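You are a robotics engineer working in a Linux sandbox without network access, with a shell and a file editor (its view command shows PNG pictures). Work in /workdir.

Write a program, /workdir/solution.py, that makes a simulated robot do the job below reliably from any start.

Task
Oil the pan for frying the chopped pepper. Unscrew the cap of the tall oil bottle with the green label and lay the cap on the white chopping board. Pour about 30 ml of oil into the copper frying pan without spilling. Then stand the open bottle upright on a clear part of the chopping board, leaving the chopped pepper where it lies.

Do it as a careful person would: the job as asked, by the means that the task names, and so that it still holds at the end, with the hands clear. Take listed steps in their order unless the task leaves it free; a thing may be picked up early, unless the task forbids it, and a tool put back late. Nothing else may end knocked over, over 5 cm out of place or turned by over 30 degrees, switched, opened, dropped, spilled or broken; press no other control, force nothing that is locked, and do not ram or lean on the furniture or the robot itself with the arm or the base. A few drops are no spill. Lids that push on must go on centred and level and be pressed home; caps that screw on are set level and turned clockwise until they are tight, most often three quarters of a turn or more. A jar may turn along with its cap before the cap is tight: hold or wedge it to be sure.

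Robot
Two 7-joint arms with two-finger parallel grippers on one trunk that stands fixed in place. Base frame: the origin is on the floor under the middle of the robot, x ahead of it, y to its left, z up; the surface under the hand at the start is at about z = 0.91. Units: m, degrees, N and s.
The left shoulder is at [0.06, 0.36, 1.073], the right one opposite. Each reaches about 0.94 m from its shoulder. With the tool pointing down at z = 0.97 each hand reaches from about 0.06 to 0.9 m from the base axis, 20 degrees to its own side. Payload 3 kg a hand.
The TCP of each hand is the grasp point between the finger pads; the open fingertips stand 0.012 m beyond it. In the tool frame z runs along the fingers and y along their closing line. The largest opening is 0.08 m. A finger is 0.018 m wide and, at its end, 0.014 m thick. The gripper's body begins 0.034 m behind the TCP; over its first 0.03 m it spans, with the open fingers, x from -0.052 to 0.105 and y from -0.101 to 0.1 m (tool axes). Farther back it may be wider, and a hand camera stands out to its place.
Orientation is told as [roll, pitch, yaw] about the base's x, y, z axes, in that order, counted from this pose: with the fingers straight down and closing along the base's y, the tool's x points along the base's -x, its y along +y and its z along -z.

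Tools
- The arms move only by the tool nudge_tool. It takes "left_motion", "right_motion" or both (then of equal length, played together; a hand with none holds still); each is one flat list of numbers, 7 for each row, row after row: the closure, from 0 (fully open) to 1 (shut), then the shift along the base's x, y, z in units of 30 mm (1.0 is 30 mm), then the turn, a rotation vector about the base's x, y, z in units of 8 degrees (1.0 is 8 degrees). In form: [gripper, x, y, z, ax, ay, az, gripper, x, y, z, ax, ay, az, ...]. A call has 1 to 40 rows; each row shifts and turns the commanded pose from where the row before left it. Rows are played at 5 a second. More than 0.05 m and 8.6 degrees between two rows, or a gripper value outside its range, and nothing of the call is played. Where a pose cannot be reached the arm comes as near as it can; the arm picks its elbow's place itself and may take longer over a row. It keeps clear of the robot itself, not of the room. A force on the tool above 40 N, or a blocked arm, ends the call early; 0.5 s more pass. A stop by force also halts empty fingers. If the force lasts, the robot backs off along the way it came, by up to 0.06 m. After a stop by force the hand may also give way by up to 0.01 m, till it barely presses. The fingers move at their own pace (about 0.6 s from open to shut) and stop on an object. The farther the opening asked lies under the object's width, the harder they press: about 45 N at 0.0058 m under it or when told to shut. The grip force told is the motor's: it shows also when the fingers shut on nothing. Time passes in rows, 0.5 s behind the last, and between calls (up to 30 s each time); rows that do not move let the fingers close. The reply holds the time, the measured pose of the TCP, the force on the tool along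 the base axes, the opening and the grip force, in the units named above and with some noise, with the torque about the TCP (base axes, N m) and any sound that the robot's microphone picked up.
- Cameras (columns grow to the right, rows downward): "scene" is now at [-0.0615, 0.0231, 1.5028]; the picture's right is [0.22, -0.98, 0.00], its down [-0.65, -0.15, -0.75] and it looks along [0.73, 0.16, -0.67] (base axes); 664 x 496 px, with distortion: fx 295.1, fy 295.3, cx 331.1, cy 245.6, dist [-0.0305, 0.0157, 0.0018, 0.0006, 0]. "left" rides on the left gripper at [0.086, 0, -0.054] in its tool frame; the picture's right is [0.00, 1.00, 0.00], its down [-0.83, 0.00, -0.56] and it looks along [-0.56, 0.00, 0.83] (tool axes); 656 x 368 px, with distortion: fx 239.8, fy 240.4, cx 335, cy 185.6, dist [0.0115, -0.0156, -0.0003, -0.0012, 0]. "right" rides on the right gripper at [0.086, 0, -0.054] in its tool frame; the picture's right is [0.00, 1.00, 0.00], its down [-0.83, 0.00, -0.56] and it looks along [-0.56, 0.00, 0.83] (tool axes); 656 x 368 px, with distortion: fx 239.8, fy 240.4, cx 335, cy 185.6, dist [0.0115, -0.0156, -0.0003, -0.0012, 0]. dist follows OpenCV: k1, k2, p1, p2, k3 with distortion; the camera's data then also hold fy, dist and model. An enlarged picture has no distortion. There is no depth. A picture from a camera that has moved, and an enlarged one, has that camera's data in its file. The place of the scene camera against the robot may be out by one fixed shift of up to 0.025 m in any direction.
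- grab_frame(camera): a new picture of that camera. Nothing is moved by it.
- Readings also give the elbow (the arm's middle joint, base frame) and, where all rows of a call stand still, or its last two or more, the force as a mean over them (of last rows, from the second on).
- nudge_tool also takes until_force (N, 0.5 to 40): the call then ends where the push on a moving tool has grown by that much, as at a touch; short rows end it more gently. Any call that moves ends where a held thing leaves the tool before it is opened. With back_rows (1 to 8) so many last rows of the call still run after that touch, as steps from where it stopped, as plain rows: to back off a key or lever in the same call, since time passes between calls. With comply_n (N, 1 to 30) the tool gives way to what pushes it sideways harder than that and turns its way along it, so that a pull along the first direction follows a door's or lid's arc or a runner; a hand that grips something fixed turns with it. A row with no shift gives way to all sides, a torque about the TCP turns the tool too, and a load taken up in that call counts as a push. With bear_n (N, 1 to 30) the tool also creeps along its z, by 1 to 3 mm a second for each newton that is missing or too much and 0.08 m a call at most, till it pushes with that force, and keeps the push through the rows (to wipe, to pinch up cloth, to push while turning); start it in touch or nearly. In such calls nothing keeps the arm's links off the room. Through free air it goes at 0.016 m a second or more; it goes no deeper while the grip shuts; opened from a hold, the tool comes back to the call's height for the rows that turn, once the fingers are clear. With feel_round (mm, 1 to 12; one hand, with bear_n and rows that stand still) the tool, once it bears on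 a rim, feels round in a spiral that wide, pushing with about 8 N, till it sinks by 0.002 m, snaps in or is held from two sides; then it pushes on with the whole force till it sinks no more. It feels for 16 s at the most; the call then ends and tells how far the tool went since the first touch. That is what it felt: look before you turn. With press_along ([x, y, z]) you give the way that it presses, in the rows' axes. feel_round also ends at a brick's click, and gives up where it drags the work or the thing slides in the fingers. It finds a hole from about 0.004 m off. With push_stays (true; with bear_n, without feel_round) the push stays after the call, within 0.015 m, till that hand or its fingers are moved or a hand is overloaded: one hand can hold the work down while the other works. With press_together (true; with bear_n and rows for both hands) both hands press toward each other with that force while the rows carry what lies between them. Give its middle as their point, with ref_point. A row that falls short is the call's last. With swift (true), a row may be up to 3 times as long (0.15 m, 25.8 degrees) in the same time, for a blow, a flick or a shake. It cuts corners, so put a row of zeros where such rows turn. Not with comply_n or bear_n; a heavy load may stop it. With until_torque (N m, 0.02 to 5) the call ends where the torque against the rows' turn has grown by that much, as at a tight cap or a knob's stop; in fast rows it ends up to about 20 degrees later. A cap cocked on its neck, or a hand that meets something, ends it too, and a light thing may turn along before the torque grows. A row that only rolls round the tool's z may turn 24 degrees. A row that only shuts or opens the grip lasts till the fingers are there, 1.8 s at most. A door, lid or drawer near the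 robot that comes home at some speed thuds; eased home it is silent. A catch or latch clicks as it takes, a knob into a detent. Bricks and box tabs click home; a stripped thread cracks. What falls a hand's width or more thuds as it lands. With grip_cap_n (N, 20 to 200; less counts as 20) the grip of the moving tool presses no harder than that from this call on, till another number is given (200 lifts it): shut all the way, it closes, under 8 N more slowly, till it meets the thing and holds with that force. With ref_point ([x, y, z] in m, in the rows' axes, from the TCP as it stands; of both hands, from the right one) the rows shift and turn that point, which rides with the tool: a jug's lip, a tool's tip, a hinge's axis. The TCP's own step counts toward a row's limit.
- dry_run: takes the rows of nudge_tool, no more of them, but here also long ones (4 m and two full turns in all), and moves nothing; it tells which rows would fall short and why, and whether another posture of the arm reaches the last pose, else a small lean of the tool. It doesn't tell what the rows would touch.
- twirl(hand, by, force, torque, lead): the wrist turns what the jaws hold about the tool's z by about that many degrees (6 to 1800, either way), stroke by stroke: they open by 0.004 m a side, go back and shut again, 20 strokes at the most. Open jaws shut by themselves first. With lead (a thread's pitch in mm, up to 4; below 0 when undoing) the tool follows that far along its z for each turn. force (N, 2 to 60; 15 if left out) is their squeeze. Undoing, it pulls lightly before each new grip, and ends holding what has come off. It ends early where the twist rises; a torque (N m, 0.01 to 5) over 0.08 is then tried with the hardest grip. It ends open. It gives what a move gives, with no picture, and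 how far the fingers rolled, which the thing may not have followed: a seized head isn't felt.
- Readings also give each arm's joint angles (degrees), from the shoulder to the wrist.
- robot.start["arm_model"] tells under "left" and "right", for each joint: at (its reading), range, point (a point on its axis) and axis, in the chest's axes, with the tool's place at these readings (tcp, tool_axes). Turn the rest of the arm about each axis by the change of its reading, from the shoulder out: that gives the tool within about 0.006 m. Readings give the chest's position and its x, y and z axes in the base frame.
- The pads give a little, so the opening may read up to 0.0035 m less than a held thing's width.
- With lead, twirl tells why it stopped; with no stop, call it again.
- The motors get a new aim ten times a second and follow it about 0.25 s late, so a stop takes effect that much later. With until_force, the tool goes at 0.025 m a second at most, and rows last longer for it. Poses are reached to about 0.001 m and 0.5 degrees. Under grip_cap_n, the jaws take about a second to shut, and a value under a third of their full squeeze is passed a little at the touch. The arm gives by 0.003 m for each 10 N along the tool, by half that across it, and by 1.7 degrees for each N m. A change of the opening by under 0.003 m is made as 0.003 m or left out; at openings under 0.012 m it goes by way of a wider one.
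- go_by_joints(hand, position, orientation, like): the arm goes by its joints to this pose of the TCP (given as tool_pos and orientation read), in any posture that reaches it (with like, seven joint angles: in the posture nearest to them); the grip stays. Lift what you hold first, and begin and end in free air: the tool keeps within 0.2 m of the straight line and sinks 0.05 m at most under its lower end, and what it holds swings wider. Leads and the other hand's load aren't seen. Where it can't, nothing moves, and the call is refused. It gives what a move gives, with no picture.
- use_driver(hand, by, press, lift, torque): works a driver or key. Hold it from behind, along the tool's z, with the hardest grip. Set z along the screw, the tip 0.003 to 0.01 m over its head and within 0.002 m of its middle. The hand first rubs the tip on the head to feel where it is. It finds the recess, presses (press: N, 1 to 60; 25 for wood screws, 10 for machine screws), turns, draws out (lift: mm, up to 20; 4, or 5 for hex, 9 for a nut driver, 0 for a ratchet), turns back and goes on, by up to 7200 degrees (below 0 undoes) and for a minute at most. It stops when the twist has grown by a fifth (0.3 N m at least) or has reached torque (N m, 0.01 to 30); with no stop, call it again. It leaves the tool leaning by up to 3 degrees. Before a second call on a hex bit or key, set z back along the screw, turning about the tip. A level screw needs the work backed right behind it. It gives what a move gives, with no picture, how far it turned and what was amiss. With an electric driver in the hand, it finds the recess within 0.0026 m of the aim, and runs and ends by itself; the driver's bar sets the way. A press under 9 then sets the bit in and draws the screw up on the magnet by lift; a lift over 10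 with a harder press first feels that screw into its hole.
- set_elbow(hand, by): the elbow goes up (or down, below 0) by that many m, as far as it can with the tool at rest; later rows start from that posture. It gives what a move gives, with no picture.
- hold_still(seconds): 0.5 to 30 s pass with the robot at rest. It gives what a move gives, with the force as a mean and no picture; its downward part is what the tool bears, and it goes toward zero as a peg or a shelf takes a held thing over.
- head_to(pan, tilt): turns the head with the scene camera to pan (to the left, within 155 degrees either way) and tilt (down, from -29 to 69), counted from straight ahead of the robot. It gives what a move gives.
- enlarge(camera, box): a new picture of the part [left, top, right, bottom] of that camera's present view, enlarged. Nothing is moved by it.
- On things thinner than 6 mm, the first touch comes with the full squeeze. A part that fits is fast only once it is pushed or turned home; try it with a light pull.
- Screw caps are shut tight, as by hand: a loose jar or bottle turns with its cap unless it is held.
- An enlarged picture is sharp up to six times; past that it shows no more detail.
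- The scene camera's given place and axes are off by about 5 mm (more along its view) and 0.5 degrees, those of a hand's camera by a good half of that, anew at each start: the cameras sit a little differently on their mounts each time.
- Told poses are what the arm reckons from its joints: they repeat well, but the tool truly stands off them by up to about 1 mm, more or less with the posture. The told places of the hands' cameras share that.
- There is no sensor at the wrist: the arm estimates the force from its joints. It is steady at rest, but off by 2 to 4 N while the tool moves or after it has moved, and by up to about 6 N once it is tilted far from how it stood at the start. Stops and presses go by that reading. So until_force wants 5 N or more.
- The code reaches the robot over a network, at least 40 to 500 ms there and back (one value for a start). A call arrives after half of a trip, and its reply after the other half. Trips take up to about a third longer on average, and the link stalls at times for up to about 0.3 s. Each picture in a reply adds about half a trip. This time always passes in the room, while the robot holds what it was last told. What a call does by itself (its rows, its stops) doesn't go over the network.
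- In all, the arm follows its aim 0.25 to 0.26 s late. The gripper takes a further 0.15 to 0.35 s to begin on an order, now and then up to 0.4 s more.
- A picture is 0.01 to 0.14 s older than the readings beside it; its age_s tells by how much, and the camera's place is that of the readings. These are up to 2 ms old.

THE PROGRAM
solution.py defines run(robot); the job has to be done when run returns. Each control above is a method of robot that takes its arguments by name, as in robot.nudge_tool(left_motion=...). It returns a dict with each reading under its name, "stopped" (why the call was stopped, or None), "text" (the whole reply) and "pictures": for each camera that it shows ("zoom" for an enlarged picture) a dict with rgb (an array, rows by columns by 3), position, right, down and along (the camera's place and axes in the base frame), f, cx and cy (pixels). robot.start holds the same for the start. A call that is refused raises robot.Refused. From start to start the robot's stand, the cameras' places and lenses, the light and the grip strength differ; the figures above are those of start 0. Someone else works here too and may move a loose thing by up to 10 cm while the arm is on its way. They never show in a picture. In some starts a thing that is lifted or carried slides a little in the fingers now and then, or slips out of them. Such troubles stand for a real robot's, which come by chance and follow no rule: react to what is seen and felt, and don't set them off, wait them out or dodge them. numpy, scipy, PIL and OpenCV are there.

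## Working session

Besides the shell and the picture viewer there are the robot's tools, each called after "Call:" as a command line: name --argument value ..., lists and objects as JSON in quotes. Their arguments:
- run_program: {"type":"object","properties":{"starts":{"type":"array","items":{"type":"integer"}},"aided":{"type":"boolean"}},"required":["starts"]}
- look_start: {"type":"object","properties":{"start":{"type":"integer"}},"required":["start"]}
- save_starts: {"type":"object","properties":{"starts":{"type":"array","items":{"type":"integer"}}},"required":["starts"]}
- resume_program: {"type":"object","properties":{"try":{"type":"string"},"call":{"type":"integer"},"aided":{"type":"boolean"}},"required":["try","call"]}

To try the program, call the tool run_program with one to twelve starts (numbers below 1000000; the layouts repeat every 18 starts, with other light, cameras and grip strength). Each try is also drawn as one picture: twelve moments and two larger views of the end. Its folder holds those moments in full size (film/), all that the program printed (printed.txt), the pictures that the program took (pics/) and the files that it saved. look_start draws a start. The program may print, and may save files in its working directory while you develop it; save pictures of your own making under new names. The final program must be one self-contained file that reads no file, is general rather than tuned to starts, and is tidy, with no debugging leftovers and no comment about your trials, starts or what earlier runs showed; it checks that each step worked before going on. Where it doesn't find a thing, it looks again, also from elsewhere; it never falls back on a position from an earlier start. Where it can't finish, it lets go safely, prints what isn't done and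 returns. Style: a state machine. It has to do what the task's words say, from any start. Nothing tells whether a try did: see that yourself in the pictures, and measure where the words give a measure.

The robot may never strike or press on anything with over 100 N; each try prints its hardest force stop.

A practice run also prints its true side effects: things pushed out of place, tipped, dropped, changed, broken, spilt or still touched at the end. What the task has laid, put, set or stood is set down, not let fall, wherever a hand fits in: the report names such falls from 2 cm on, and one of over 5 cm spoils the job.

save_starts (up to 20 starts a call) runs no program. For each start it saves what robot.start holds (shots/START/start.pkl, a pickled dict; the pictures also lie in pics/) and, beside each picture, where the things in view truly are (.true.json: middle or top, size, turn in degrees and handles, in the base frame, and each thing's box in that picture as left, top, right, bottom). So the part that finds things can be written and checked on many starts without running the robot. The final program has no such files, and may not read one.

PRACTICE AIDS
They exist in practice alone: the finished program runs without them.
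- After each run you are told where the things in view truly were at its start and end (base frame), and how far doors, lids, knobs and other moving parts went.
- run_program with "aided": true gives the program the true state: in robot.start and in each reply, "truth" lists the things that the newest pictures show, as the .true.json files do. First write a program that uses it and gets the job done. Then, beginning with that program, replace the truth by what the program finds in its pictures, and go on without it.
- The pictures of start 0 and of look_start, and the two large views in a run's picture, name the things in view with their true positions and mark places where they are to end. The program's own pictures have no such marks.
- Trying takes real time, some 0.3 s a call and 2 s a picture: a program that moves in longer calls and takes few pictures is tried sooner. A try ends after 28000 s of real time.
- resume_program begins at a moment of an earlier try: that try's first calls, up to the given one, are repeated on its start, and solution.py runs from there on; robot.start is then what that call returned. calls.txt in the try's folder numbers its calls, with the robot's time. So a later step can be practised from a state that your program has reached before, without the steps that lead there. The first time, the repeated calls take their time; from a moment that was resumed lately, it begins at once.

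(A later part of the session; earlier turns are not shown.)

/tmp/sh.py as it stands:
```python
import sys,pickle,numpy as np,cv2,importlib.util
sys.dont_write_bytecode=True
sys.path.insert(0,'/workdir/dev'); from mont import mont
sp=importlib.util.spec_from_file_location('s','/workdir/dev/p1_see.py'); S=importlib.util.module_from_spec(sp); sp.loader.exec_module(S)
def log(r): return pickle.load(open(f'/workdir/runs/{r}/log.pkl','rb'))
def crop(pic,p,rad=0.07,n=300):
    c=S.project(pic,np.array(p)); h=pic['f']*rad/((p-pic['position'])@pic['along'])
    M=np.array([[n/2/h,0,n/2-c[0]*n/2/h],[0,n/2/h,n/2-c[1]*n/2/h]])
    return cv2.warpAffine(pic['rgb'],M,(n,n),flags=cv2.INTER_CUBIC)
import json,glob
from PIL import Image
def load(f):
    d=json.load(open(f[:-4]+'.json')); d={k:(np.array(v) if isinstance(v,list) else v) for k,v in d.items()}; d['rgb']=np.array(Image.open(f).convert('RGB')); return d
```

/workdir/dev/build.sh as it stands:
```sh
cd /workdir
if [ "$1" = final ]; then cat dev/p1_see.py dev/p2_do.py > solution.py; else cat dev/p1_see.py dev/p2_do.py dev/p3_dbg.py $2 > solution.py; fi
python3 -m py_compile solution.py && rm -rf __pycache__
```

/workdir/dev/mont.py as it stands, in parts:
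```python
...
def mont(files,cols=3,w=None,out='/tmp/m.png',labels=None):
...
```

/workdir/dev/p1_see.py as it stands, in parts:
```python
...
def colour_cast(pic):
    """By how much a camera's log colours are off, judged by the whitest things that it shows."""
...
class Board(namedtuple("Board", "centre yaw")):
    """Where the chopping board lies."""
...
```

```bash
cd /workdir; cat > /tmp/reg4.py <<'E'
exec(open('/tmp/sh.py').read())
import os,collections
from multiprocessing import Pool
np.set_printoptions(precision=3,suppress=True,linewidth=200)
_cl=S.climb; SC=[0]
def cl(*a):
    r=_cl(*a); SC[0]=r[1]; return r
S.climb=cl
def one(f):
    d=os.path.dirname(f); out=[]
    try: L=pickle.load(open(f,'rb'))
    except Exception: return out
    casts={c:S.colour_cast(load(f'{d}/pics/000_{c}.png')) for c in('scene','left','right')}
    for n,st,name,a,r in L[:45]:
        if name not in('fit_cap','fit_standing_bottle','fit_camera_shift','cap_offset'): continue
        pic=a[0]; cam='scene' if pic['rgb'].shape[0]!=368 else 'right' if st=='find_bottle' else 'left'
        a=list(a)
        if name=='fit_cap' and len(a)>3 and a[3] is not None: a[3]=S.Board(*a[3])
        if name=='fit_standing_bottle' and len(out)>6: continue
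        r0=getattr(S,name)(pic,*a[1:]); s0=SC[0]; r1=getattr(S,name)(dict(pic,cast=casts[cam]),*a[1:]); s1=SC[0]
        if name=='fit_standing_bottle': r0,r1=r0 and r0[0],r1 and r1[0]
        dd=np.nan if r0 is None and r1 is None else 999 if r1 is None else -999 if r0 is None else 1000*float(np.linalg.norm(r0-r1))
        out.append((name+':'+st,dd,s0,s1,d.split('/')[-1],n))
    return out
fs=sorted(glob.glob('/workdir/runs/05[03456]_*/log.pkl'))+sorted(glob.glob('/workdir/runs/044_*/log.pkl'))
G=collections.defaultdict(list)
for o in Pool(2).map(one,fs):
    for e in o: G[e[0]].append(e[1:])
for k,v in sorted(G.items()):
    a=np.array([x[:3] for x in v],float); ok=abs(a[:,0])<900
    print(f'{k:36s} n{len(v):4d} none {np.isnan(a[:,0]).sum():3d} lost',[x[3:] for x in v if x[0]==999],'gained',[x[3:] for x in v if x[0]==-999],'diff',np.percentile(a[ok,0],[50,100]) if ok.any() else '', 'min score',a[ok,1:].min(0) if ok.any() else '')
E
time python3 /tmp/reg4.py
```

```text
cap_offset:lay_cap                   n  72 none   0 lost [] gained [] diff [0.082 1.131] min score [0.635 0.635]
fit_camera_shift:find_bottle         n  40 none   0 lost [] gained [] diff [ 0.412 11.013] min score [0.766 0.766]
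fit_cap:find_bottle                  n  94 none   0 lost [] gained [] diff [0.051 2.56 ] min score [0.685 0.694]
fit_cap:find_cap                     n 179 none 102 lost [] gained [] diff [0.036 0.57 ] min score [0.514 0.53 ]
fit_cap:lay_cap                      n  36 none   0 lost [] gained [] diff [0.    0.142] min score [0.768 0.768]
fit_cap:pick_cap                     n  58 none   4 lost [] gained [] diff [0.013 1.467] min score [0.506 0.583]
fit_cap:unscrew_cap                  n  80 none   0 lost [] gained [] diff [0.043 0.942] min score [0.74  0.729]
fit_standing_bottle:find_bottle      n 146 none   0 lost [] gained [] diff [0.088 1.069] min score [0.427 0.452]
real	0m33.891s
user	1m1.676s
sys	0m3.948s
```

```bash
cd /workdir; sh dev/build.sh final; awk 'length>120{print FILENAME": "FNR": "length}' solution.py; grep -n "open(\|pickle\|truth\|DROP\|TODO" solution.py; cp solution.py dev/final_v5.py; diff dev/final_v4.py dev/final_v5.py
```

```text
25a26,28
> # Log colours of white under the kitchen's lamps: red, green and blue, less green.
> LAMPLIT_WHITE = np.array([0.055, 0.0, -0.05])
> 
104c107,116
<     return cv2.split(np.log(smooth + 4))
---
>     return cv2.split(np.log(smooth + 4) - pic.get("cast", 0))
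> 
> 
> def colour_cast(pic):
>     """By how much a camera's log colours are off, judged by the whitest things that it shows."""
>     red, green, blue = log_colours(pic, 1.5)
>     lit = (green > np.median(green)) & (red < np.log(250))
>     white = lit & (blue - red >= np.percentile((blue - red)[lit], 90))
>     tint = np.array([np.median((colour - green)[white]) for colour in (red, green, blue)])
>     return np.clip(tint - LAMPLIT_WHITE, -0.2, 0.2).astype(np.float32)
136c148
<     return ramp(blue - red, -0.62, -0.38) * ramp(blue - min(np.median(green), 4.6), -0.35, 0.05)
---
>     return ramp(blue - red, -0.62, -0.38) * ramp(blue - min(np.median(green), 4.6), -0.5, -0.05)
434a447
>         self.casts = {camera: colour_cast(pic) for camera, pic in robot.start["pictures"].items()}
511c524
<             return pic
---
>             return dict(pic, cast=self.casts[camera])
520c533
<         return dict(scene_pic, position=scene_pic["position"] + self.scene_shift)
---
>         return dict(scene_pic, position=scene_pic["position"] + self.scene_shift, cast=self.casts["scene"])
```

Call:
run_program --starts '[5206,6300,6301,6302,6303,6304,6305,6306,6307,6308,6309,6310]'

```text
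start 5206: the program ran to its end; ended at 272 s after 240 calls; force stops 0; side effects: none; picture: runs/058_start5206/film.png
truly, at the start (base frame, m): olive oil bottle middle [0.525, -0.1, 1.054], turned -90.0 degrees; frying pan middle [0.505, 0.397, 0.953], turned -90.0 degrees; chopping board top [0.81, -0.02, 0.919], turned -88.0 degrees; lid middle [0.525, -0.1, 1.191], turned -90.0 degrees
truly, at the end (base frame, m): olive oil bottle middle [0.735, 0.032, 1.063], turned -106.0 degrees; frying pan middle [0.505, 0.397, 0.953], turned -90.0 degrees; chopping board top [0.81, -0.02, 0.919], turned -88.0 degrees; front left burner cap middle [0.5, -0.598, 0.935], turned -90.0 degrees
truly, parts that move: top drawer unit drawer slides from 0 (shut) to 475 (open) mm: 0 at the start, 0 to 0 on the way, 0 at the end
Done: about 30 ml are in the pan; cap and bottle are on the board.

start 6300: the program ran to its end; ended at 369 s after 227 calls; force stops 0; side effects: none; picture: runs/058_start6300/film.png
truly, at the start (base frame, m): olive oil bottle middle [0.525, -0.15, 1.054], turned -90.0 degrees; frying pan middle [0.505, 0.347, 0.953], turned -90.0 degrees; chopping board top [0.81, -0.07, 0.919], turned -88.0 degrees; lid middle [0.525, -0.15, 1.191], turned -90.0 degrees
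truly, at the end (base frame, m): olive oil bottle middle [0.737, -0.016, 1.063], turned -105.0 degrees; frying pan middle [0.505, 0.347, 0.953], turned -90.0 degrees; chopping board top [0.81, -0.07, 0.919], turned -88.0 degrees
truly, parts that move: top drawer unit drawer slides from 0 (shut) to 475 (open) mm: 0 at the start, 0 to 0 on the way, 0 at the end
Done: about 31 ml are in the pan; cap and bottle are on the board.

start 6301: the program ran to its end; ended at 324 s after 222 calls; force stops 0; side effects: none; picture: runs/058_start6301/film.png
truly, at the start (base frame, m): olive oil bottle middle [0.525, -0.1, 1.054], turned -90.0 degrees; frying pan middle [0.505, 0.397, 0.953], turned -90.0 degrees; chopping board top [0.81, -0.02, 0.919], turned -88.0 degrees; lid middle [0.525, -0.1, 1.191], turned -90.0 degrees
truly, at the end (base frame, m): olive oil bottle middle [0.731, 0.03, 1.063], turned -106.0 degrees; frying pan middle [0.505, 0.397, 0.953], turned -90.0 degrees; chopping board top [0.81, -0.02, 0.919], turned -88.0 degrees; front left burner cap middle [0.5, -0.598, 0.935], turned -90.0 degrees
truly, parts that move: top drawer unit drawer slides from 0 (shut) to 475 (open) mm: 0 at the start, 0 to 0 on the way, 0 at the end
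Done: about 32 ml are in the pan; cap and bottle are on the board.

start 6302: the program ran to its end; ended at 304 s after 231 calls; force stops 0; side effects: none; picture: runs/058_start6302/film.png
truly, at the start (base frame, m): olive oil bottle middle [0.575, -0.15, 1.054], turned -90.0 degrees; frying pan middle [0.555, 0.347, 0.953], turned -90.0 degrees; chopping board top [0.86, -0.07, 0.919], turned -88.0 degrees; lid middle [0.575, -0.15, 1.191], turned -90.0 degrees
truly, at the end (base frame, m): olive oil bottle middle [0.785, -0.019, 1.063], turned -106.0 degrees; frying pan middle [0.555, 0.347, 0.953], turned -90.0 degrees; chopping board top [0.86, -0.07, 0.919], turned -88.0 degrees
truly, parts that move: top drawer unit drawer slides from 0 (shut) to 475 (open) mm: 0 at the start, 0 to 0 on the way, 0 at the end; second drawer unit drawer slides from 0 (shut) to 475 (open) mm: 0 at the start, 0 to 0 on the way, 0 at the end
Done: about 32 ml are in the pan; cap and bottle are on the board.

start 6303: the program ran to its end; ended at 304 s after 235 calls; force stops 0; side effects: none; picture: runs/058_start6303/film.png
truly, at the start (base frame, m): olive oil bottle middle [0.525, -0.15, 1.054], turned -90.0 degrees; frying pan middle [0.505, 0.347, 0.953], turned -90.0 degrees; chopping board top [0.81, -0.07, 0.919], turned -88.0 degrees; lid middle [0.525, -0.15, 1.191], turned -90.0 degrees
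truly, at the end (base frame, m): olive oil bottle middle [0.728, -0.021, 1.063], turned -106.0 degrees; frying pan middle [0.505, 0.347, 0.953], turned -90.0 degrees; chopping board top [0.81, -0.07, 0.919], turned -88.0 degrees
truly, parts that move: top drawer unit drawer slides from 0 (shut) to 475 (open) mm: 0 at the start, 0 to 0 on the way, 0 at the end
Done: about 30 ml are in the pan; cap and bottle are on the board.

start 6304: the program ran to its end; ended at 338 s after 226 calls; force stops 0; side effects: none; picture: runs/058_start6304/film.png
truly, at the start (base frame, m): olive oil bottle middle [0.525, -0.1, 1.054], turned -90.0 degrees; frying pan middle [0.505, 0.397, 0.953], turned -90.0 degrees; chopping board top [0.81, -0.02, 0.919], turned -88.0 degrees; lid middle [0.525, -0.1, 1.191], turned -90.0 degrees
truly, at the end (base frame, m): olive oil bottle middle [0.732, 0.029, 1.063], turned -106.0 degrees; frying pan middle [0.505, 0.397, 0.953], turned -90.0 degrees; chopping board top [0.81, -0.02, 0.919], turned -88.0 degrees; front left burner cap middle [0.5, -0.598, 0.935], turned -90.0 degrees
truly, parts that move: top drawer unit drawer slides from 0 (shut) to 475 (open) mm: 0 at the start, 0 to 0 on the way, 0 at the end; second drawer unit drawer slides from 0 (shut) to 475 (open) mm: 0 at the start, 0 to 0 on the way, 0 at the end
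Done: about 32 ml are in the pan; cap and bottle are on the board.

start 6305: the program ran to its end; ended at 335 s after 229 calls; force stops 0; side effects: none; picture: runs/058_start6305/film.png
truly, at the start (base frame, m): olive oil bottle middle [0.575, -0.15, 1.054], turned -90.0 degrees; frying pan middle [0.555, 0.347, 0.953], turned -90.0 degrees; chopping board top [0.86, -0.07, 0.919], turned -88.0 degrees; lid middle [0.575, -0.15, 1.191], turned -90.0 degrees
truly, at the end (base frame, m): olive oil bottle middle [0.782, -0.02, 1.063], turned -106.0 degrees; frying pan middle [0.555, 0.347, 0.953], turned -90.0 degrees; chopping board top [0.86, -0.07, 0.919], turned -88.0 degrees
truly, parts that move: top drawer unit drawer slides from 0 (shut) to 475 (open) mm: 0 at the start, 0 to 0 on the way, 0 at the end
Done: about 30 ml are in the pan; cap and bottle are on the board.

start 6306: the program ran to its end; ended at 308 s after 229 calls; force stops 0; side effects: none; picture: runs/058_start6306/film.png
truly, at the start (base frame, m): olive oil bottle middle [0.525, -0.15, 1.054], turned -90.0 degrees; frying pan middle [0.505, 0.347, 0.953], turned -90.0 degrees; chopping board top [0.81, -0.07, 0.919], turned -88.0 degrees; lid middle [0.525, -0.15, 1.191], turned -90.0 degrees
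truly, at the end (base frame, m): olive oil bottle middle [0.733, -0.015, 1.063], turned -106.0 degrees; frying pan middle [0.505, 0.347, 0.953], turned -90.0 degrees; chopping board top [0.81, -0.07, 0.919], turned -88.0 degrees
truly, parts that move: top drawer unit drawer slides from 0 (shut) to 475 (open) mm: 0 at the start, 0 to 0 on the way, 0 at the end
Done: about 30 ml are in the pan; cap and bottle are on the board.

start 6307: the program ran to its end; ended at 273 s after 228 calls; force stops 0; side effects: none; picture: runs/058_start6307/film.png
truly, at the start (base frame, m): olive oil bottle middle [0.525, -0.1, 1.054], turned -90.0 degrees; frying pan middle [0.505, 0.397, 0.953], turned -90.0 degrees; chopping board top [0.81, -0.02, 0.919], turned -88.0 degrees; lid middle [0.525, -0.1, 1.191], turned -90.0 degrees
truly, at the end (base frame, m): olive oil bottle middle [0.73, 0.028, 1.063], turned -107.0 degrees; frying pan middle [0.505, 0.397, 0.953], turned -90.0 degrees; chopping board top [0.81, -0.02, 0.919], turned -88.0 degrees; front left burner cap middle [0.5, -0.598, 0.935], turned -90.0 degrees
truly, parts that move: top drawer unit drawer slides from 0 (shut) to 475 (open) mm: 0 at the start, 0 to 0 on the way, 0 at the end
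Done: about 29 ml are in the pan; cap and bottle are on the board.

start 6308: the program ran to its end; ended at 277 s after 233 calls; force stops 0; side effects: none; picture: runs/058_start6308/film.png
truly, at the start (base frame, m): olive oil bottle middle [0.575, -0.15, 1.054], turned -90.0 degrees; frying pan middle [0.555, 0.347, 0.953], turned -90.0 degrees; chopping board top [0.86, -0.07, 0.919], turned -88.0 degrees; lid middle [0.575, -0.15, 1.191], turned -90.0 degrees
truly, at the end (base frame, m): olive oil bottle middle [0.785, -0.007, 1.063], turned -106.0 degrees; frying pan middle [0.555, 0.347, 0.953], turned -90.0 degrees; chopping board top [0.86, -0.07, 0.919], turned -88.0 degrees
truly, parts that move: top drawer unit drawer slides from 0 (shut) to 475 (open) mm: 0 at the start, 0 to 0 on the way, 0 at the end; second drawer unit drawer slides from 0 (shut) to 475 (open) mm: 0 at the start, 0 to 0 on the way, 0 at the end
Done: about 31 ml are in the pan; cap and bottle are on the board.

start 6309: the program ran to its end; ended at 281 s after 291 calls; force stops 0; side effects: none; picture: runs/058_start6309/film.png
truly, at the start (base frame, m): olive oil bottle middle [0.525, -0.15, 1.054], turned -90.0 degrees; frying pan middle [0.505, 0.347, 0.953], turned -90.0 degrees; chopping board top [0.81, -0.07, 0.919], turned -88.0 degrees; lid middle [0.525, -0.15, 1.191], turned -90.0 degrees
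truly, at the end (base frame, m): olive oil bottle middle [0.727, -0.017, 1.063], turned -106.0 degrees; frying pan middle [0.505, 0.347, 0.953], turned -90.0 degrees; chopping board top [0.81, -0.07, 0.919], turned -88.0 degrees
truly, parts that move: top drawer unit drawer slides from 0 (shut) to 475 (open) mm: 0 at the start, 0 to 0 on the way, 0 at the end
UNSCREW_CAP: the bottle is not seen well seated in the fingers.
Done: about 34 ml are in the pan; cap and bottle are on the board.

start 6310: the program ran to its end; ended at 309 s after 215 calls; force stops 0; side effects: none; picture: runs/058_start6310/film.png
truly, at the start (base frame, m): olive oil bottle middle [0.525, -0.1, 1.054], turned -90.0 degrees; frying pan middle [0.505, 0.397, 0.953], turned -90.0 degrees; chopping board top [0.81, -0.02, 0.919], turned -88.0 degrees; lid middle [0.525, -0.1, 1.191], turned -90.0 degrees
truly, at the end (base frame, m): olive oil bottle middle [0.731, 0.026, 1.063], turned -105.0 degrees; frying pan middle [0.505, 0.397, 0.953], turned -90.0 degrees; chopping board top [0.81, -0.02, 0.919], turned -88.0 degrees; front left burner cap middle [0.5, -0.598, 0.935], turned -90.0 degrees
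truly, parts that move: top drawer unit drawer slides from 0 (shut) to 475 (open) mm: 0 at the start, 0 to 0 on the way, 0 at the end
Done: about 31 ml are in the pan; cap and bottle are on the board.
```

```bash
cd /workdir; cat > /tmp/ends.py <<'E'
exec(open('/tmp/sh.py').read())
ims=[];labs=[]
for d in sorted(glob.glob(f'/workdir/runs/{sys.argv[1]}_start*')):
    a=Image.open(sorted(glob.glob(d+'/pics/*_left.png'))[-1]).convert('RGB').crop((180,30,460,310)).resize((230,230),Image.LANCZOS)
    b=Image.open(sorted(glob.glob(d+'/film/*.png'))[-1]).convert('RGB').crop((185,125,455,305)).resize((345,230),Image.LANCZOS)
    ims.append(np.hstack([np.array(b),np.array(a)])); labs.append(d.split('start')[-1])
mont(ims,3,None,labels=labs)
E
python3 /tmp/ends.py 058
```

```text
(no output)
```

View /tmp/m.png

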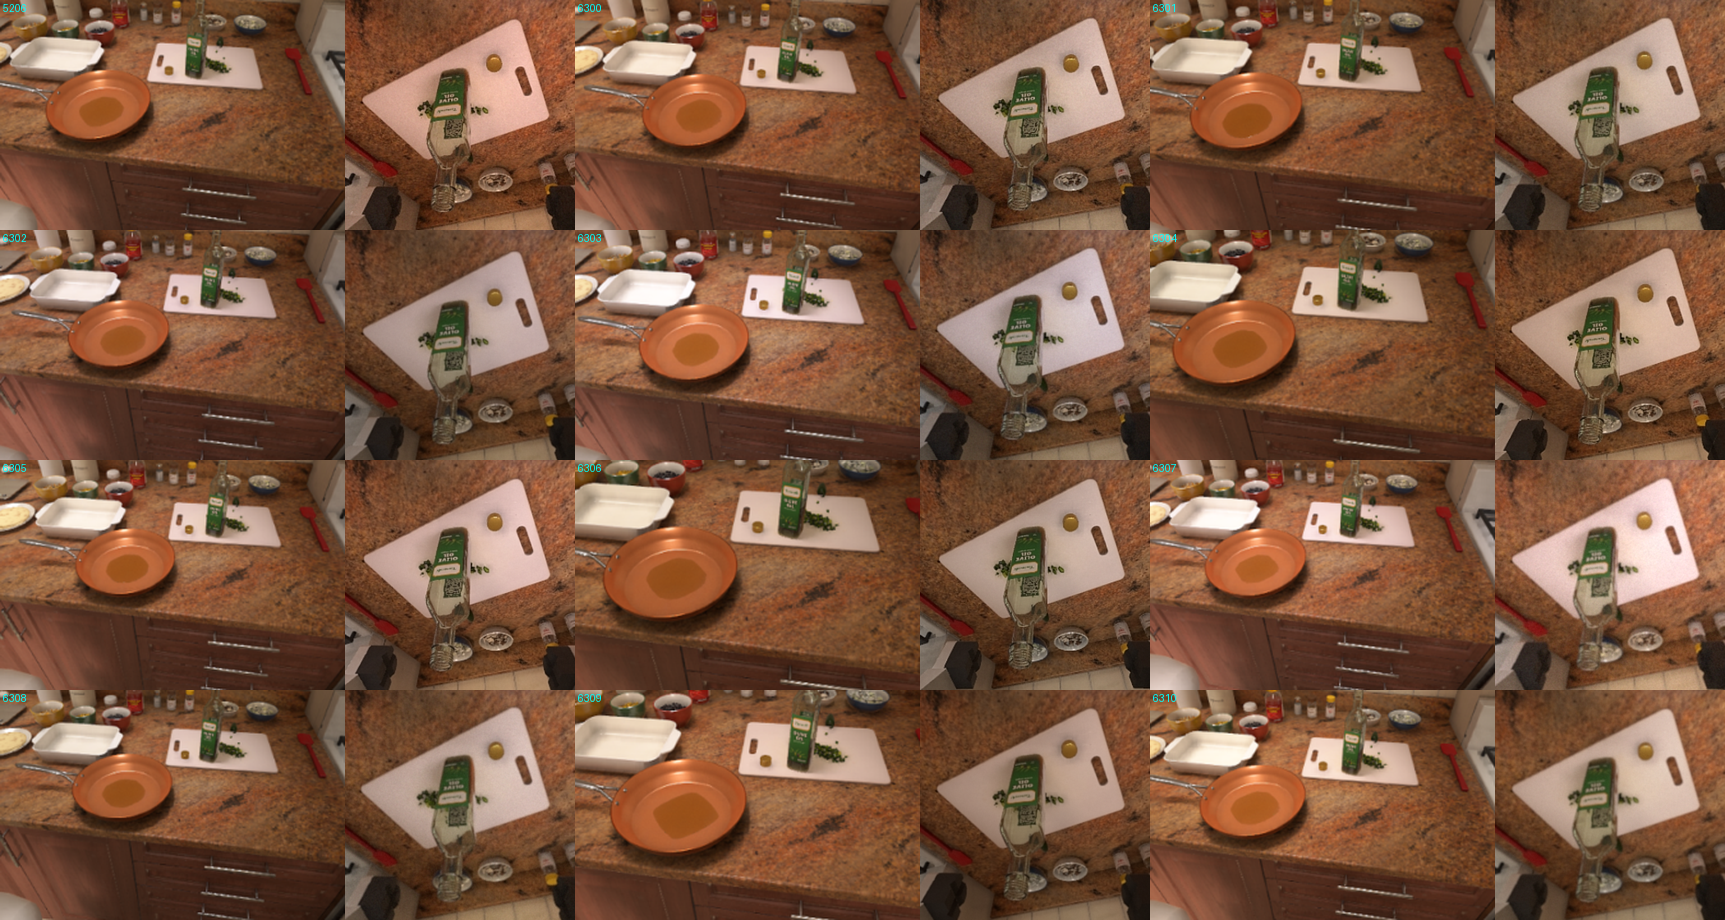

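Call:
run_program --starts '[7400,7401,7402,7403,7404,7405,7406,7407,7408,7409,7410,7411]'

```text
start 7400: the program ran to its end; ended at 286 s after 235 calls; force stops 0; side effects: none; picture: runs/059_start7400/film.png
truly, at the start (base frame, m): olive oil bottle middle [0.575, -0.15, 1.054], turned -90.0 degrees; frying pan middle [0.555, 0.347, 0.953], turned -90.0 degrees; chopping board top [0.86, -0.07, 0.919], turned -88.0 degrees; lid middle [0.575, -0.15, 1.191], turned -90.0 degrees
truly, at the end (base frame, m): olive oil bottle middle [0.785, -0.018, 1.063], turned -107.0 degrees; frying pan middle [0.555, 0.347, 0.953], turned -90.0 degrees; chopping board top [0.86, -0.07, 0.919], turned -88.0 degrees
truly, parts that move: top drawer unit drawer slides from 0 (shut) to 475 (open) mm: 0 at the start, 0 to 0 on the way, 0 at the end; second drawer unit drawer slides from 0 (shut) to 475 (open) mm: 0 at the start, 0 to 0 on the way, 0 at the end
Done: about 30 ml are in the pan; cap and bottle are on the board.

start 7401: the program ran to its end; ended at 271 s after 253 calls; force stops 0; side effects: none; picture: runs/059_start7401/film.png
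truly, at the start (base frame, m): olive oil bottle middle [0.525, -0.15, 1.054], turned -90.0 degrees; frying pan middle [0.505, 0.347, 0.953], turned -90.0 degrees; chopping board top [0.81, -0.07, 0.919], turned -88.0 degrees; lid middle [0.525, -0.15, 1.191], turned -90.0 degrees
truly, at the end (base frame, m): olive oil bottle middle [0.727, -0.013, 1.063], turned -106.0 degrees; frying pan middle [0.505, 0.347, 0.953], turned -90.0 degrees; chopping board top [0.81, -0.07, 0.919], turned -88.0 degrees
truly, parts that move: top drawer unit drawer slides from 0 (shut) to 475 (open) mm: 0 at the start, 0 to 0 on the way, 0 at the end; second drawer unit drawer slides from 0 (shut) to 475 (open) mm: 0 at the start, 0 to 0 on the way, 0 at the end
Done: about 30 ml are in the pan; cap and bottle are on the board.

start 7402: the program ran to its end; ended at 278 s after 230 calls; force stops 0; side effects: none; picture: runs/059_start7402/film.png
truly, at the start (base frame, m): olive oil bottle middle [0.525, -0.1, 1.054], turned -90.0 degrees; frying pan middle [0.505, 0.397, 0.953], turned -90.0 degrees; chopping board top [0.81, -0.02, 0.919], turned -88.0 degrees; lid middle [0.525, -0.1, 1.191], turned -90.0 degrees
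truly, at the end (base frame, m): olive oil bottle middle [0.732, 0.034, 1.063], turned -105.0 degrees; frying pan middle [0.505, 0.397, 0.953], turned -90.0 degrees; chopping board top [0.81, -0.02, 0.919], turned -88.0 degrees; front left burner cap middle [0.5, -0.598, 0.935], turned -90.0 degrees
truly, parts that move: top drawer unit drawer slides from 0 (shut) to 475 (open) mm: 0 at the start, 0 to 0 on the way, 0 at the end
Done: about 29 ml are in the pan; cap and bottle are on the board.

start 7403: the program ran to its end; ended at 255 s after 235 calls; force stops 0; side effects: none; picture: runs/059_start7403/film.png
truly, at the start (base frame, m): olive oil bottle middle [0.575, -0.15, 1.054], turned -90.0 degrees; frying pan middle [0.555, 0.347, 0.953], turned -90.0 degrees; chopping board top [0.86, -0.07, 0.919], turned -88.0 degrees; lid middle [0.575, -0.15, 1.191], turned -90.0 degrees
truly, at the end (base frame, m): olive oil bottle middle [0.782, -0.023, 1.063], turned -106.0 degrees; frying pan middle [0.555, 0.347, 0.953], turned -90.0 degrees; chopping board top [0.86, -0.07, 0.919], turned -88.0 degrees
truly, parts that move: top drawer unit drawer slides from 0 (shut) to 475 (open) mm: 0 at the start, 0 to 0 on the way, 0 at the end; second drawer unit drawer slides from 0 (shut) to 475 (open) mm: 0 at the start, 0 to 0 on the way, 0 at the end
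Done: about 28 ml are in the pan; cap and bottle are on the board.

start 7404: the program ran to its end; ended at 290 s after 243 calls; force stops 0; side effects: none; picture: runs/059_start7404/film.png
truly, at the start (base frame, m): olive oil bottle middle [0.525, -0.15, 1.054], turned -90.0 degrees; frying pan middle [0.505, 0.347, 0.953], turned -90.0 degrees; chopping board top [0.81, -0.07, 0.919], turned -88.0 degrees; lid middle [0.525, -0.15, 1.191], turned -90.0 degrees
truly, at the end (base frame, m): olive oil bottle middle [0.733, -0.016, 1.063], turned -105.0 degrees; frying pan middle [0.505, 0.347, 0.953], turned -90.0 degrees; chopping board top [0.81, -0.07, 0.919], turned -88.0 degrees
truly, parts that move: top drawer unit drawer slides from 0 (shut) to 475 (open) mm: 0 at the start, 0 to 0 on the way, 0 at the end; second drawer unit drawer slides from 0 (shut) to 475 (open) mm: 0 at the start, 0 to 0 on the way, 0 at the end
Done: about 31 ml are in the pan; cap and bottle are on the board.

start 7405: the program ran to its end; ended at 263 s after 218 calls; force stops 0; side effects: none; picture: runs/059_start7405/film.png
truly, at the start (base frame, m): olive oil bottle middle [0.525, -0.1, 1.054], turned -90.0 degrees; frying pan middle [0.505, 0.397, 0.953], turned -90.0 degrees; chopping board top [0.81, -0.02, 0.919], turned -88.0 degrees; lid middle [0.525, -0.1, 1.191], turned -90.0 degrees
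truly, at the end (base frame, m): olive oil bottle middle [0.732, 0.034, 1.063], turned -105.0 degrees; frying pan middle [0.505, 0.397, 0.953], turned -90.0 degrees; chopping board top [0.81, -0.02, 0.919], turned -88.0 degrees; front left burner cap middle [0.5, -0.598, 0.935], turned -90.0 degrees
truly, parts that move: top drawer unit drawer slides from 0 (shut) to 475 (open) mm: 0 at the start, 0 to 0 on the way, 0 at the end
Done: about 30 ml are in the pan; cap and bottle are on the board.

start 7406: the program ran to its end; ended at 281 s after 239 calls; force stops 0; side effects: none; picture: runs/059_start7406/film.png
truly, at the start (base frame, m): olive oil bottle middle [0.575, -0.15, 1.054], turned -90.0 degrees; frying pan middle [0.555, 0.347, 0.953], turned -90.0 degrees; chopping board top [0.86, -0.07, 0.919], turned -88.0 degrees; lid middle [0.575, -0.15, 1.191], turned -90.0 degrees
truly, at the end (base frame, m): olive oil bottle middle [0.782, -0.027, 1.063], turned -105.0 degrees; frying pan middle [0.555, 0.347, 0.953], turned -90.0 degrees; chopping board top [0.86, -0.07, 0.919], turned -88.0 degrees
truly, parts that move: top drawer unit drawer slides from 0 (shut) to 475 (open) mm: 0 at the start, 0 to 0 on the way, 0 at the end
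Done: about 28 ml are in the pan; cap and bottle are on the board.

start 7407: the program ran to its end; ended at 261 s after 239 calls; force stops 0; side effects: none; picture: runs/059_start7407/film.png
truly, at the start (base frame, m): olive oil bottle middle [0.525, -0.15, 1.054], turned -90.0 degrees; frying pan middle [0.505, 0.347, 0.953], turned -90.0 degrees; chopping board top [0.81, -0.07, 0.919], turned -88.0 degrees; lid middle [0.525, -0.15, 1.191], turned -90.0 degrees
truly, at the end (base frame, m): olive oil bottle middle [0.729, -0.019, 1.063], turned -106.0 degrees; frying pan middle [0.505, 0.347, 0.953], turned -90.0 degrees; chopping board top [0.81, -0.07, 0.919], turned -88.0 degrees
truly, parts that move: top drawer unit drawer slides from 0 (shut) to 475 (open) mm: 0 at the start, 0 to 0 on the way, 0 at the end; second drawer unit drawer slides from 0 (shut) to 475 (open) mm: 0 at the start, 0 to 0 on the way, 0 at the end
Done: about 28 ml are in the pan; cap and bottle are on the board.

start 7408: the program ran to its end; ended at 317 s after 312 calls; force stops 0; side effects: none; picture: runs/059_start7408/film.png
truly, at the start (base frame, m): olive oil bottle middle [0.525, -0.1, 1.054], turned -90.0 degrees; frying pan middle [0.505, 0.397, 0.953], turned -90.0 degrees; chopping board top [0.81, -0.02, 0.919], turned -88.0 degrees; lid middle [0.525, -0.1, 1.191], turned -90.0 degrees
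truly, at the end (base frame, m): olive oil bottle middle [0.725, 0.034, 1.063], turned -106.0 degrees; frying pan middle [0.505, 0.397, 0.953], turned -90.0 degrees; chopping board top [0.81, -0.02, 0.919], turned -88.0 degrees; front left burner cap middle [0.5, -0.598, 0.935], turned -90.0 degrees
truly, parts that move: top drawer unit drawer slides from 0 (shut) to 475 (open) mm: 0 at the start, 0 to 0 on the way, 0 at the end
STAND_BOTTLE: the bottle is not seen well seated in the fingers.
STAND_BOTTLE: the bottle is not seen well seated in the fingers.
Done: about 30 ml are in the pan; cap and bottle are on the board.

start 7409: the program ran to its end; ended at 289 s after 235 calls; force stops 0; side effects: none; picture: runs/059_start7409/film.png
truly, at the start (base frame, m): olive oil bottle middle [0.575, -0.15, 1.054], turned -90.0 degrees; frying pan middle [0.555, 0.347, 0.953], turned -90.0 degrees; chopping board top [0.86, -0.07, 0.919], turned -88.0 degrees; lid middle [0.575, -0.15, 1.191], turned -90.0 degrees
truly, at the end (base frame, m): olive oil bottle middle [0.782, -0.021, 1.063], turned -106.0 degrees; frying pan middle [0.555, 0.347, 0.953], turned -90.0 degrees; chopping board top [0.86, -0.07, 0.919], turned -88.0 degrees
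truly, parts that move: top drawer unit drawer slides from 0 (shut) to 475 (open) mm: 0 at the start, 0 to 0 on the way, 0 at the end; second drawer unit drawer slides from 0 (shut) to 475 (open) mm: 0 at the start, 0 to 0 on the way, 0 at the end
Done: about 29 ml are in the pan; cap and bottle are on the board.

start 7410: the program ran to its end; ended at 524 s after 346 calls; force stops 0; side effects: none; picture: runs/059_start7410/film.png
truly, at the start (base frame, m): olive oil bottle middle [0.525, -0.15, 1.054], turned -90.0 degrees; frying pan middle [0.505, 0.347, 0.953], turned -90.0 degrees; chopping board top [0.81, -0.07, 0.919], turned -88.0 degrees; lid middle [0.525, -0.15, 1.191], turned -90.0 degrees
truly, at the end (base frame, m): olive oil bottle middle [0.732, -0.013, 1.063], turned -106.0 degrees; frying pan middle [0.505, 0.347, 0.953], turned -90.0 degrees; chopping board top [0.81, -0.07, 0.919], turned -88.0 degrees
truly, parts that move: top drawer unit drawer slides from 0 (shut) to 475 (open) mm: 0 at the start, 0 to 0 on the way, 0 at the end; second drawer unit drawer slides from 0 (shut) to 475 (open) mm: 0 at the start, 0 to 0 on the way, 0 at the end
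UNSCREW_CAP: the bottle is not seen well seated in the fingers.
UNSCREW_CAP: the bottle is not seen well seated in the fingers.
UNSCREW_CAP: the bottle is not seen well seated in the fingers.
STAND_BOTTLE: the bottle is not seen well seated in the fingers.
Done: about 34 ml are in the pan; cap and bottle are on the board.

start 7411: the program ran to its end; ended at 296 s after 226 calls; force stops 0; side effects: none; picture: runs/059_start7411/film.png
truly, at the start (base frame, m): olive oil bottle middle [0.525, -0.1, 1.054], turned -90.0 degrees; frying pan middle [0.505, 0.397, 0.953], turned -90.0 degrees; chopping board top [0.81, -0.02, 0.919], turned -88.0 degrees; lid middle [0.525, -0.1, 1.191], turned -90.0 degrees
truly, at the end (base frame, m): olive oil bottle middle [0.732, 0.035, 1.063], turned -106.0 degrees; frying pan middle [0.505, 0.397, 0.953], turned -90.0 degrees; chopping board top [0.81, -0.02, 0.919], turned -88.0 degrees; front left burner cap middle [0.5, -0.598, 0.935], turned -90.0 degrees
truly, parts that move: top drawer unit drawer slides from 0 (shut) to 475 (open) mm: 0 at the start, 0 to 0 on the way, 0 at the end
Done: about 31 ml are in the pan; cap and bottle are on the board.
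```

```bash
cd /workdir && cmp solution.py dev/final_v5.py && echo same && python3 /tmp/ends.py 059 && wc -l solution.py && python3 -m py_compile solution.py && echo ok
```

```text
same
1089 solution.py
ok
```

View /tmp/m.png

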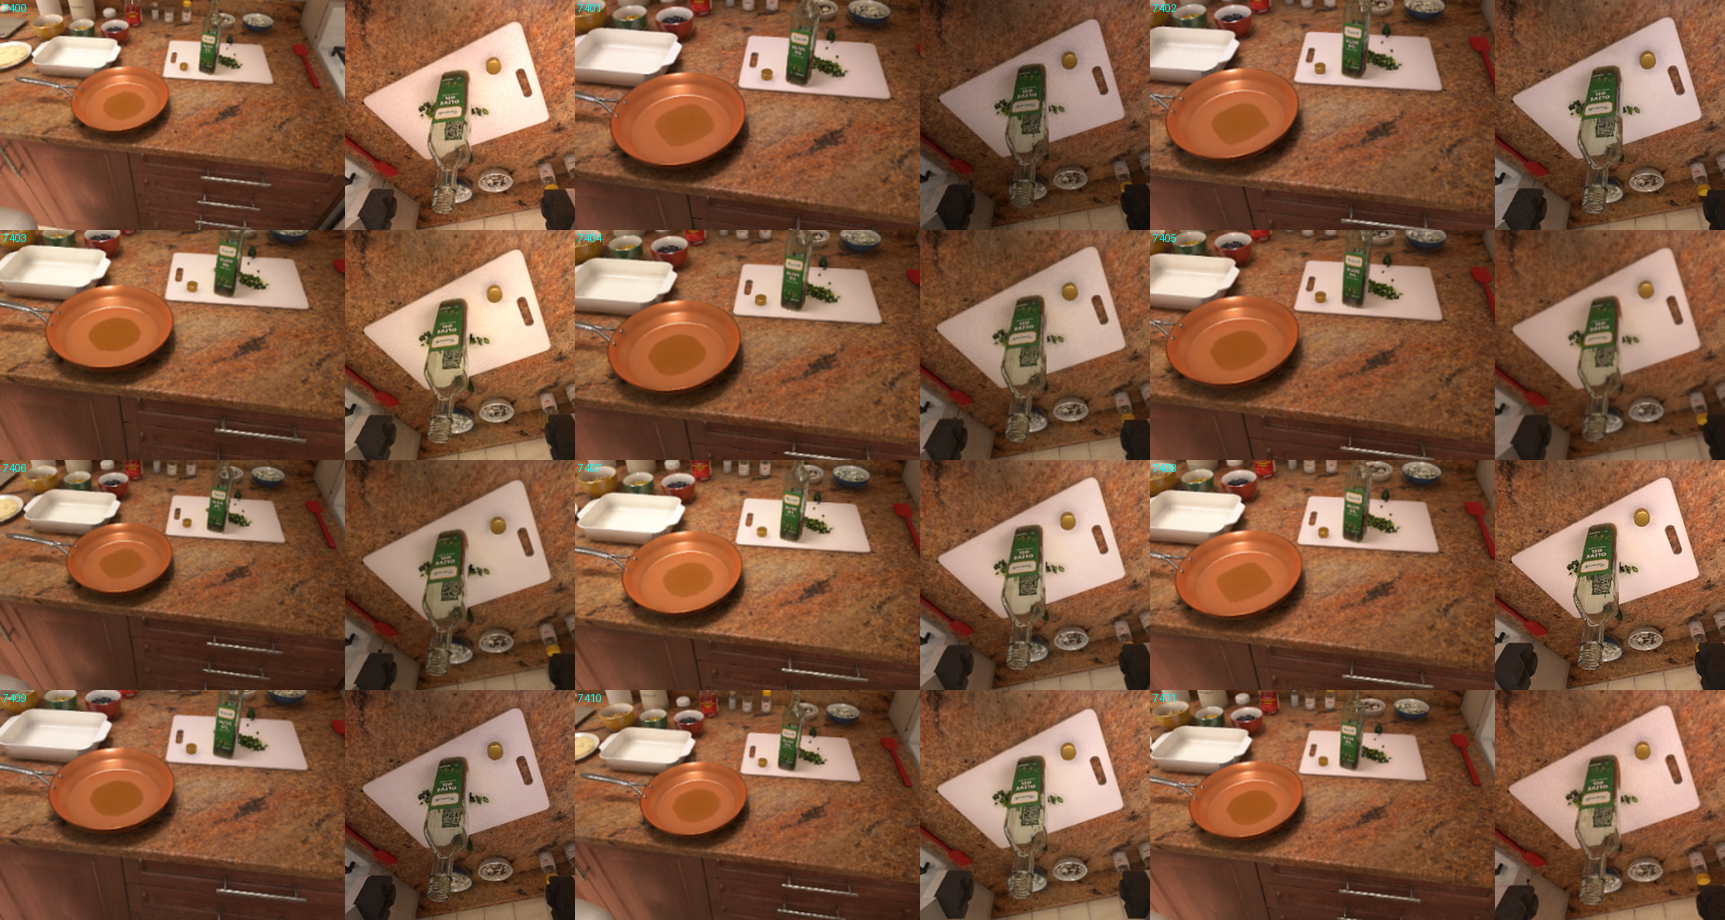

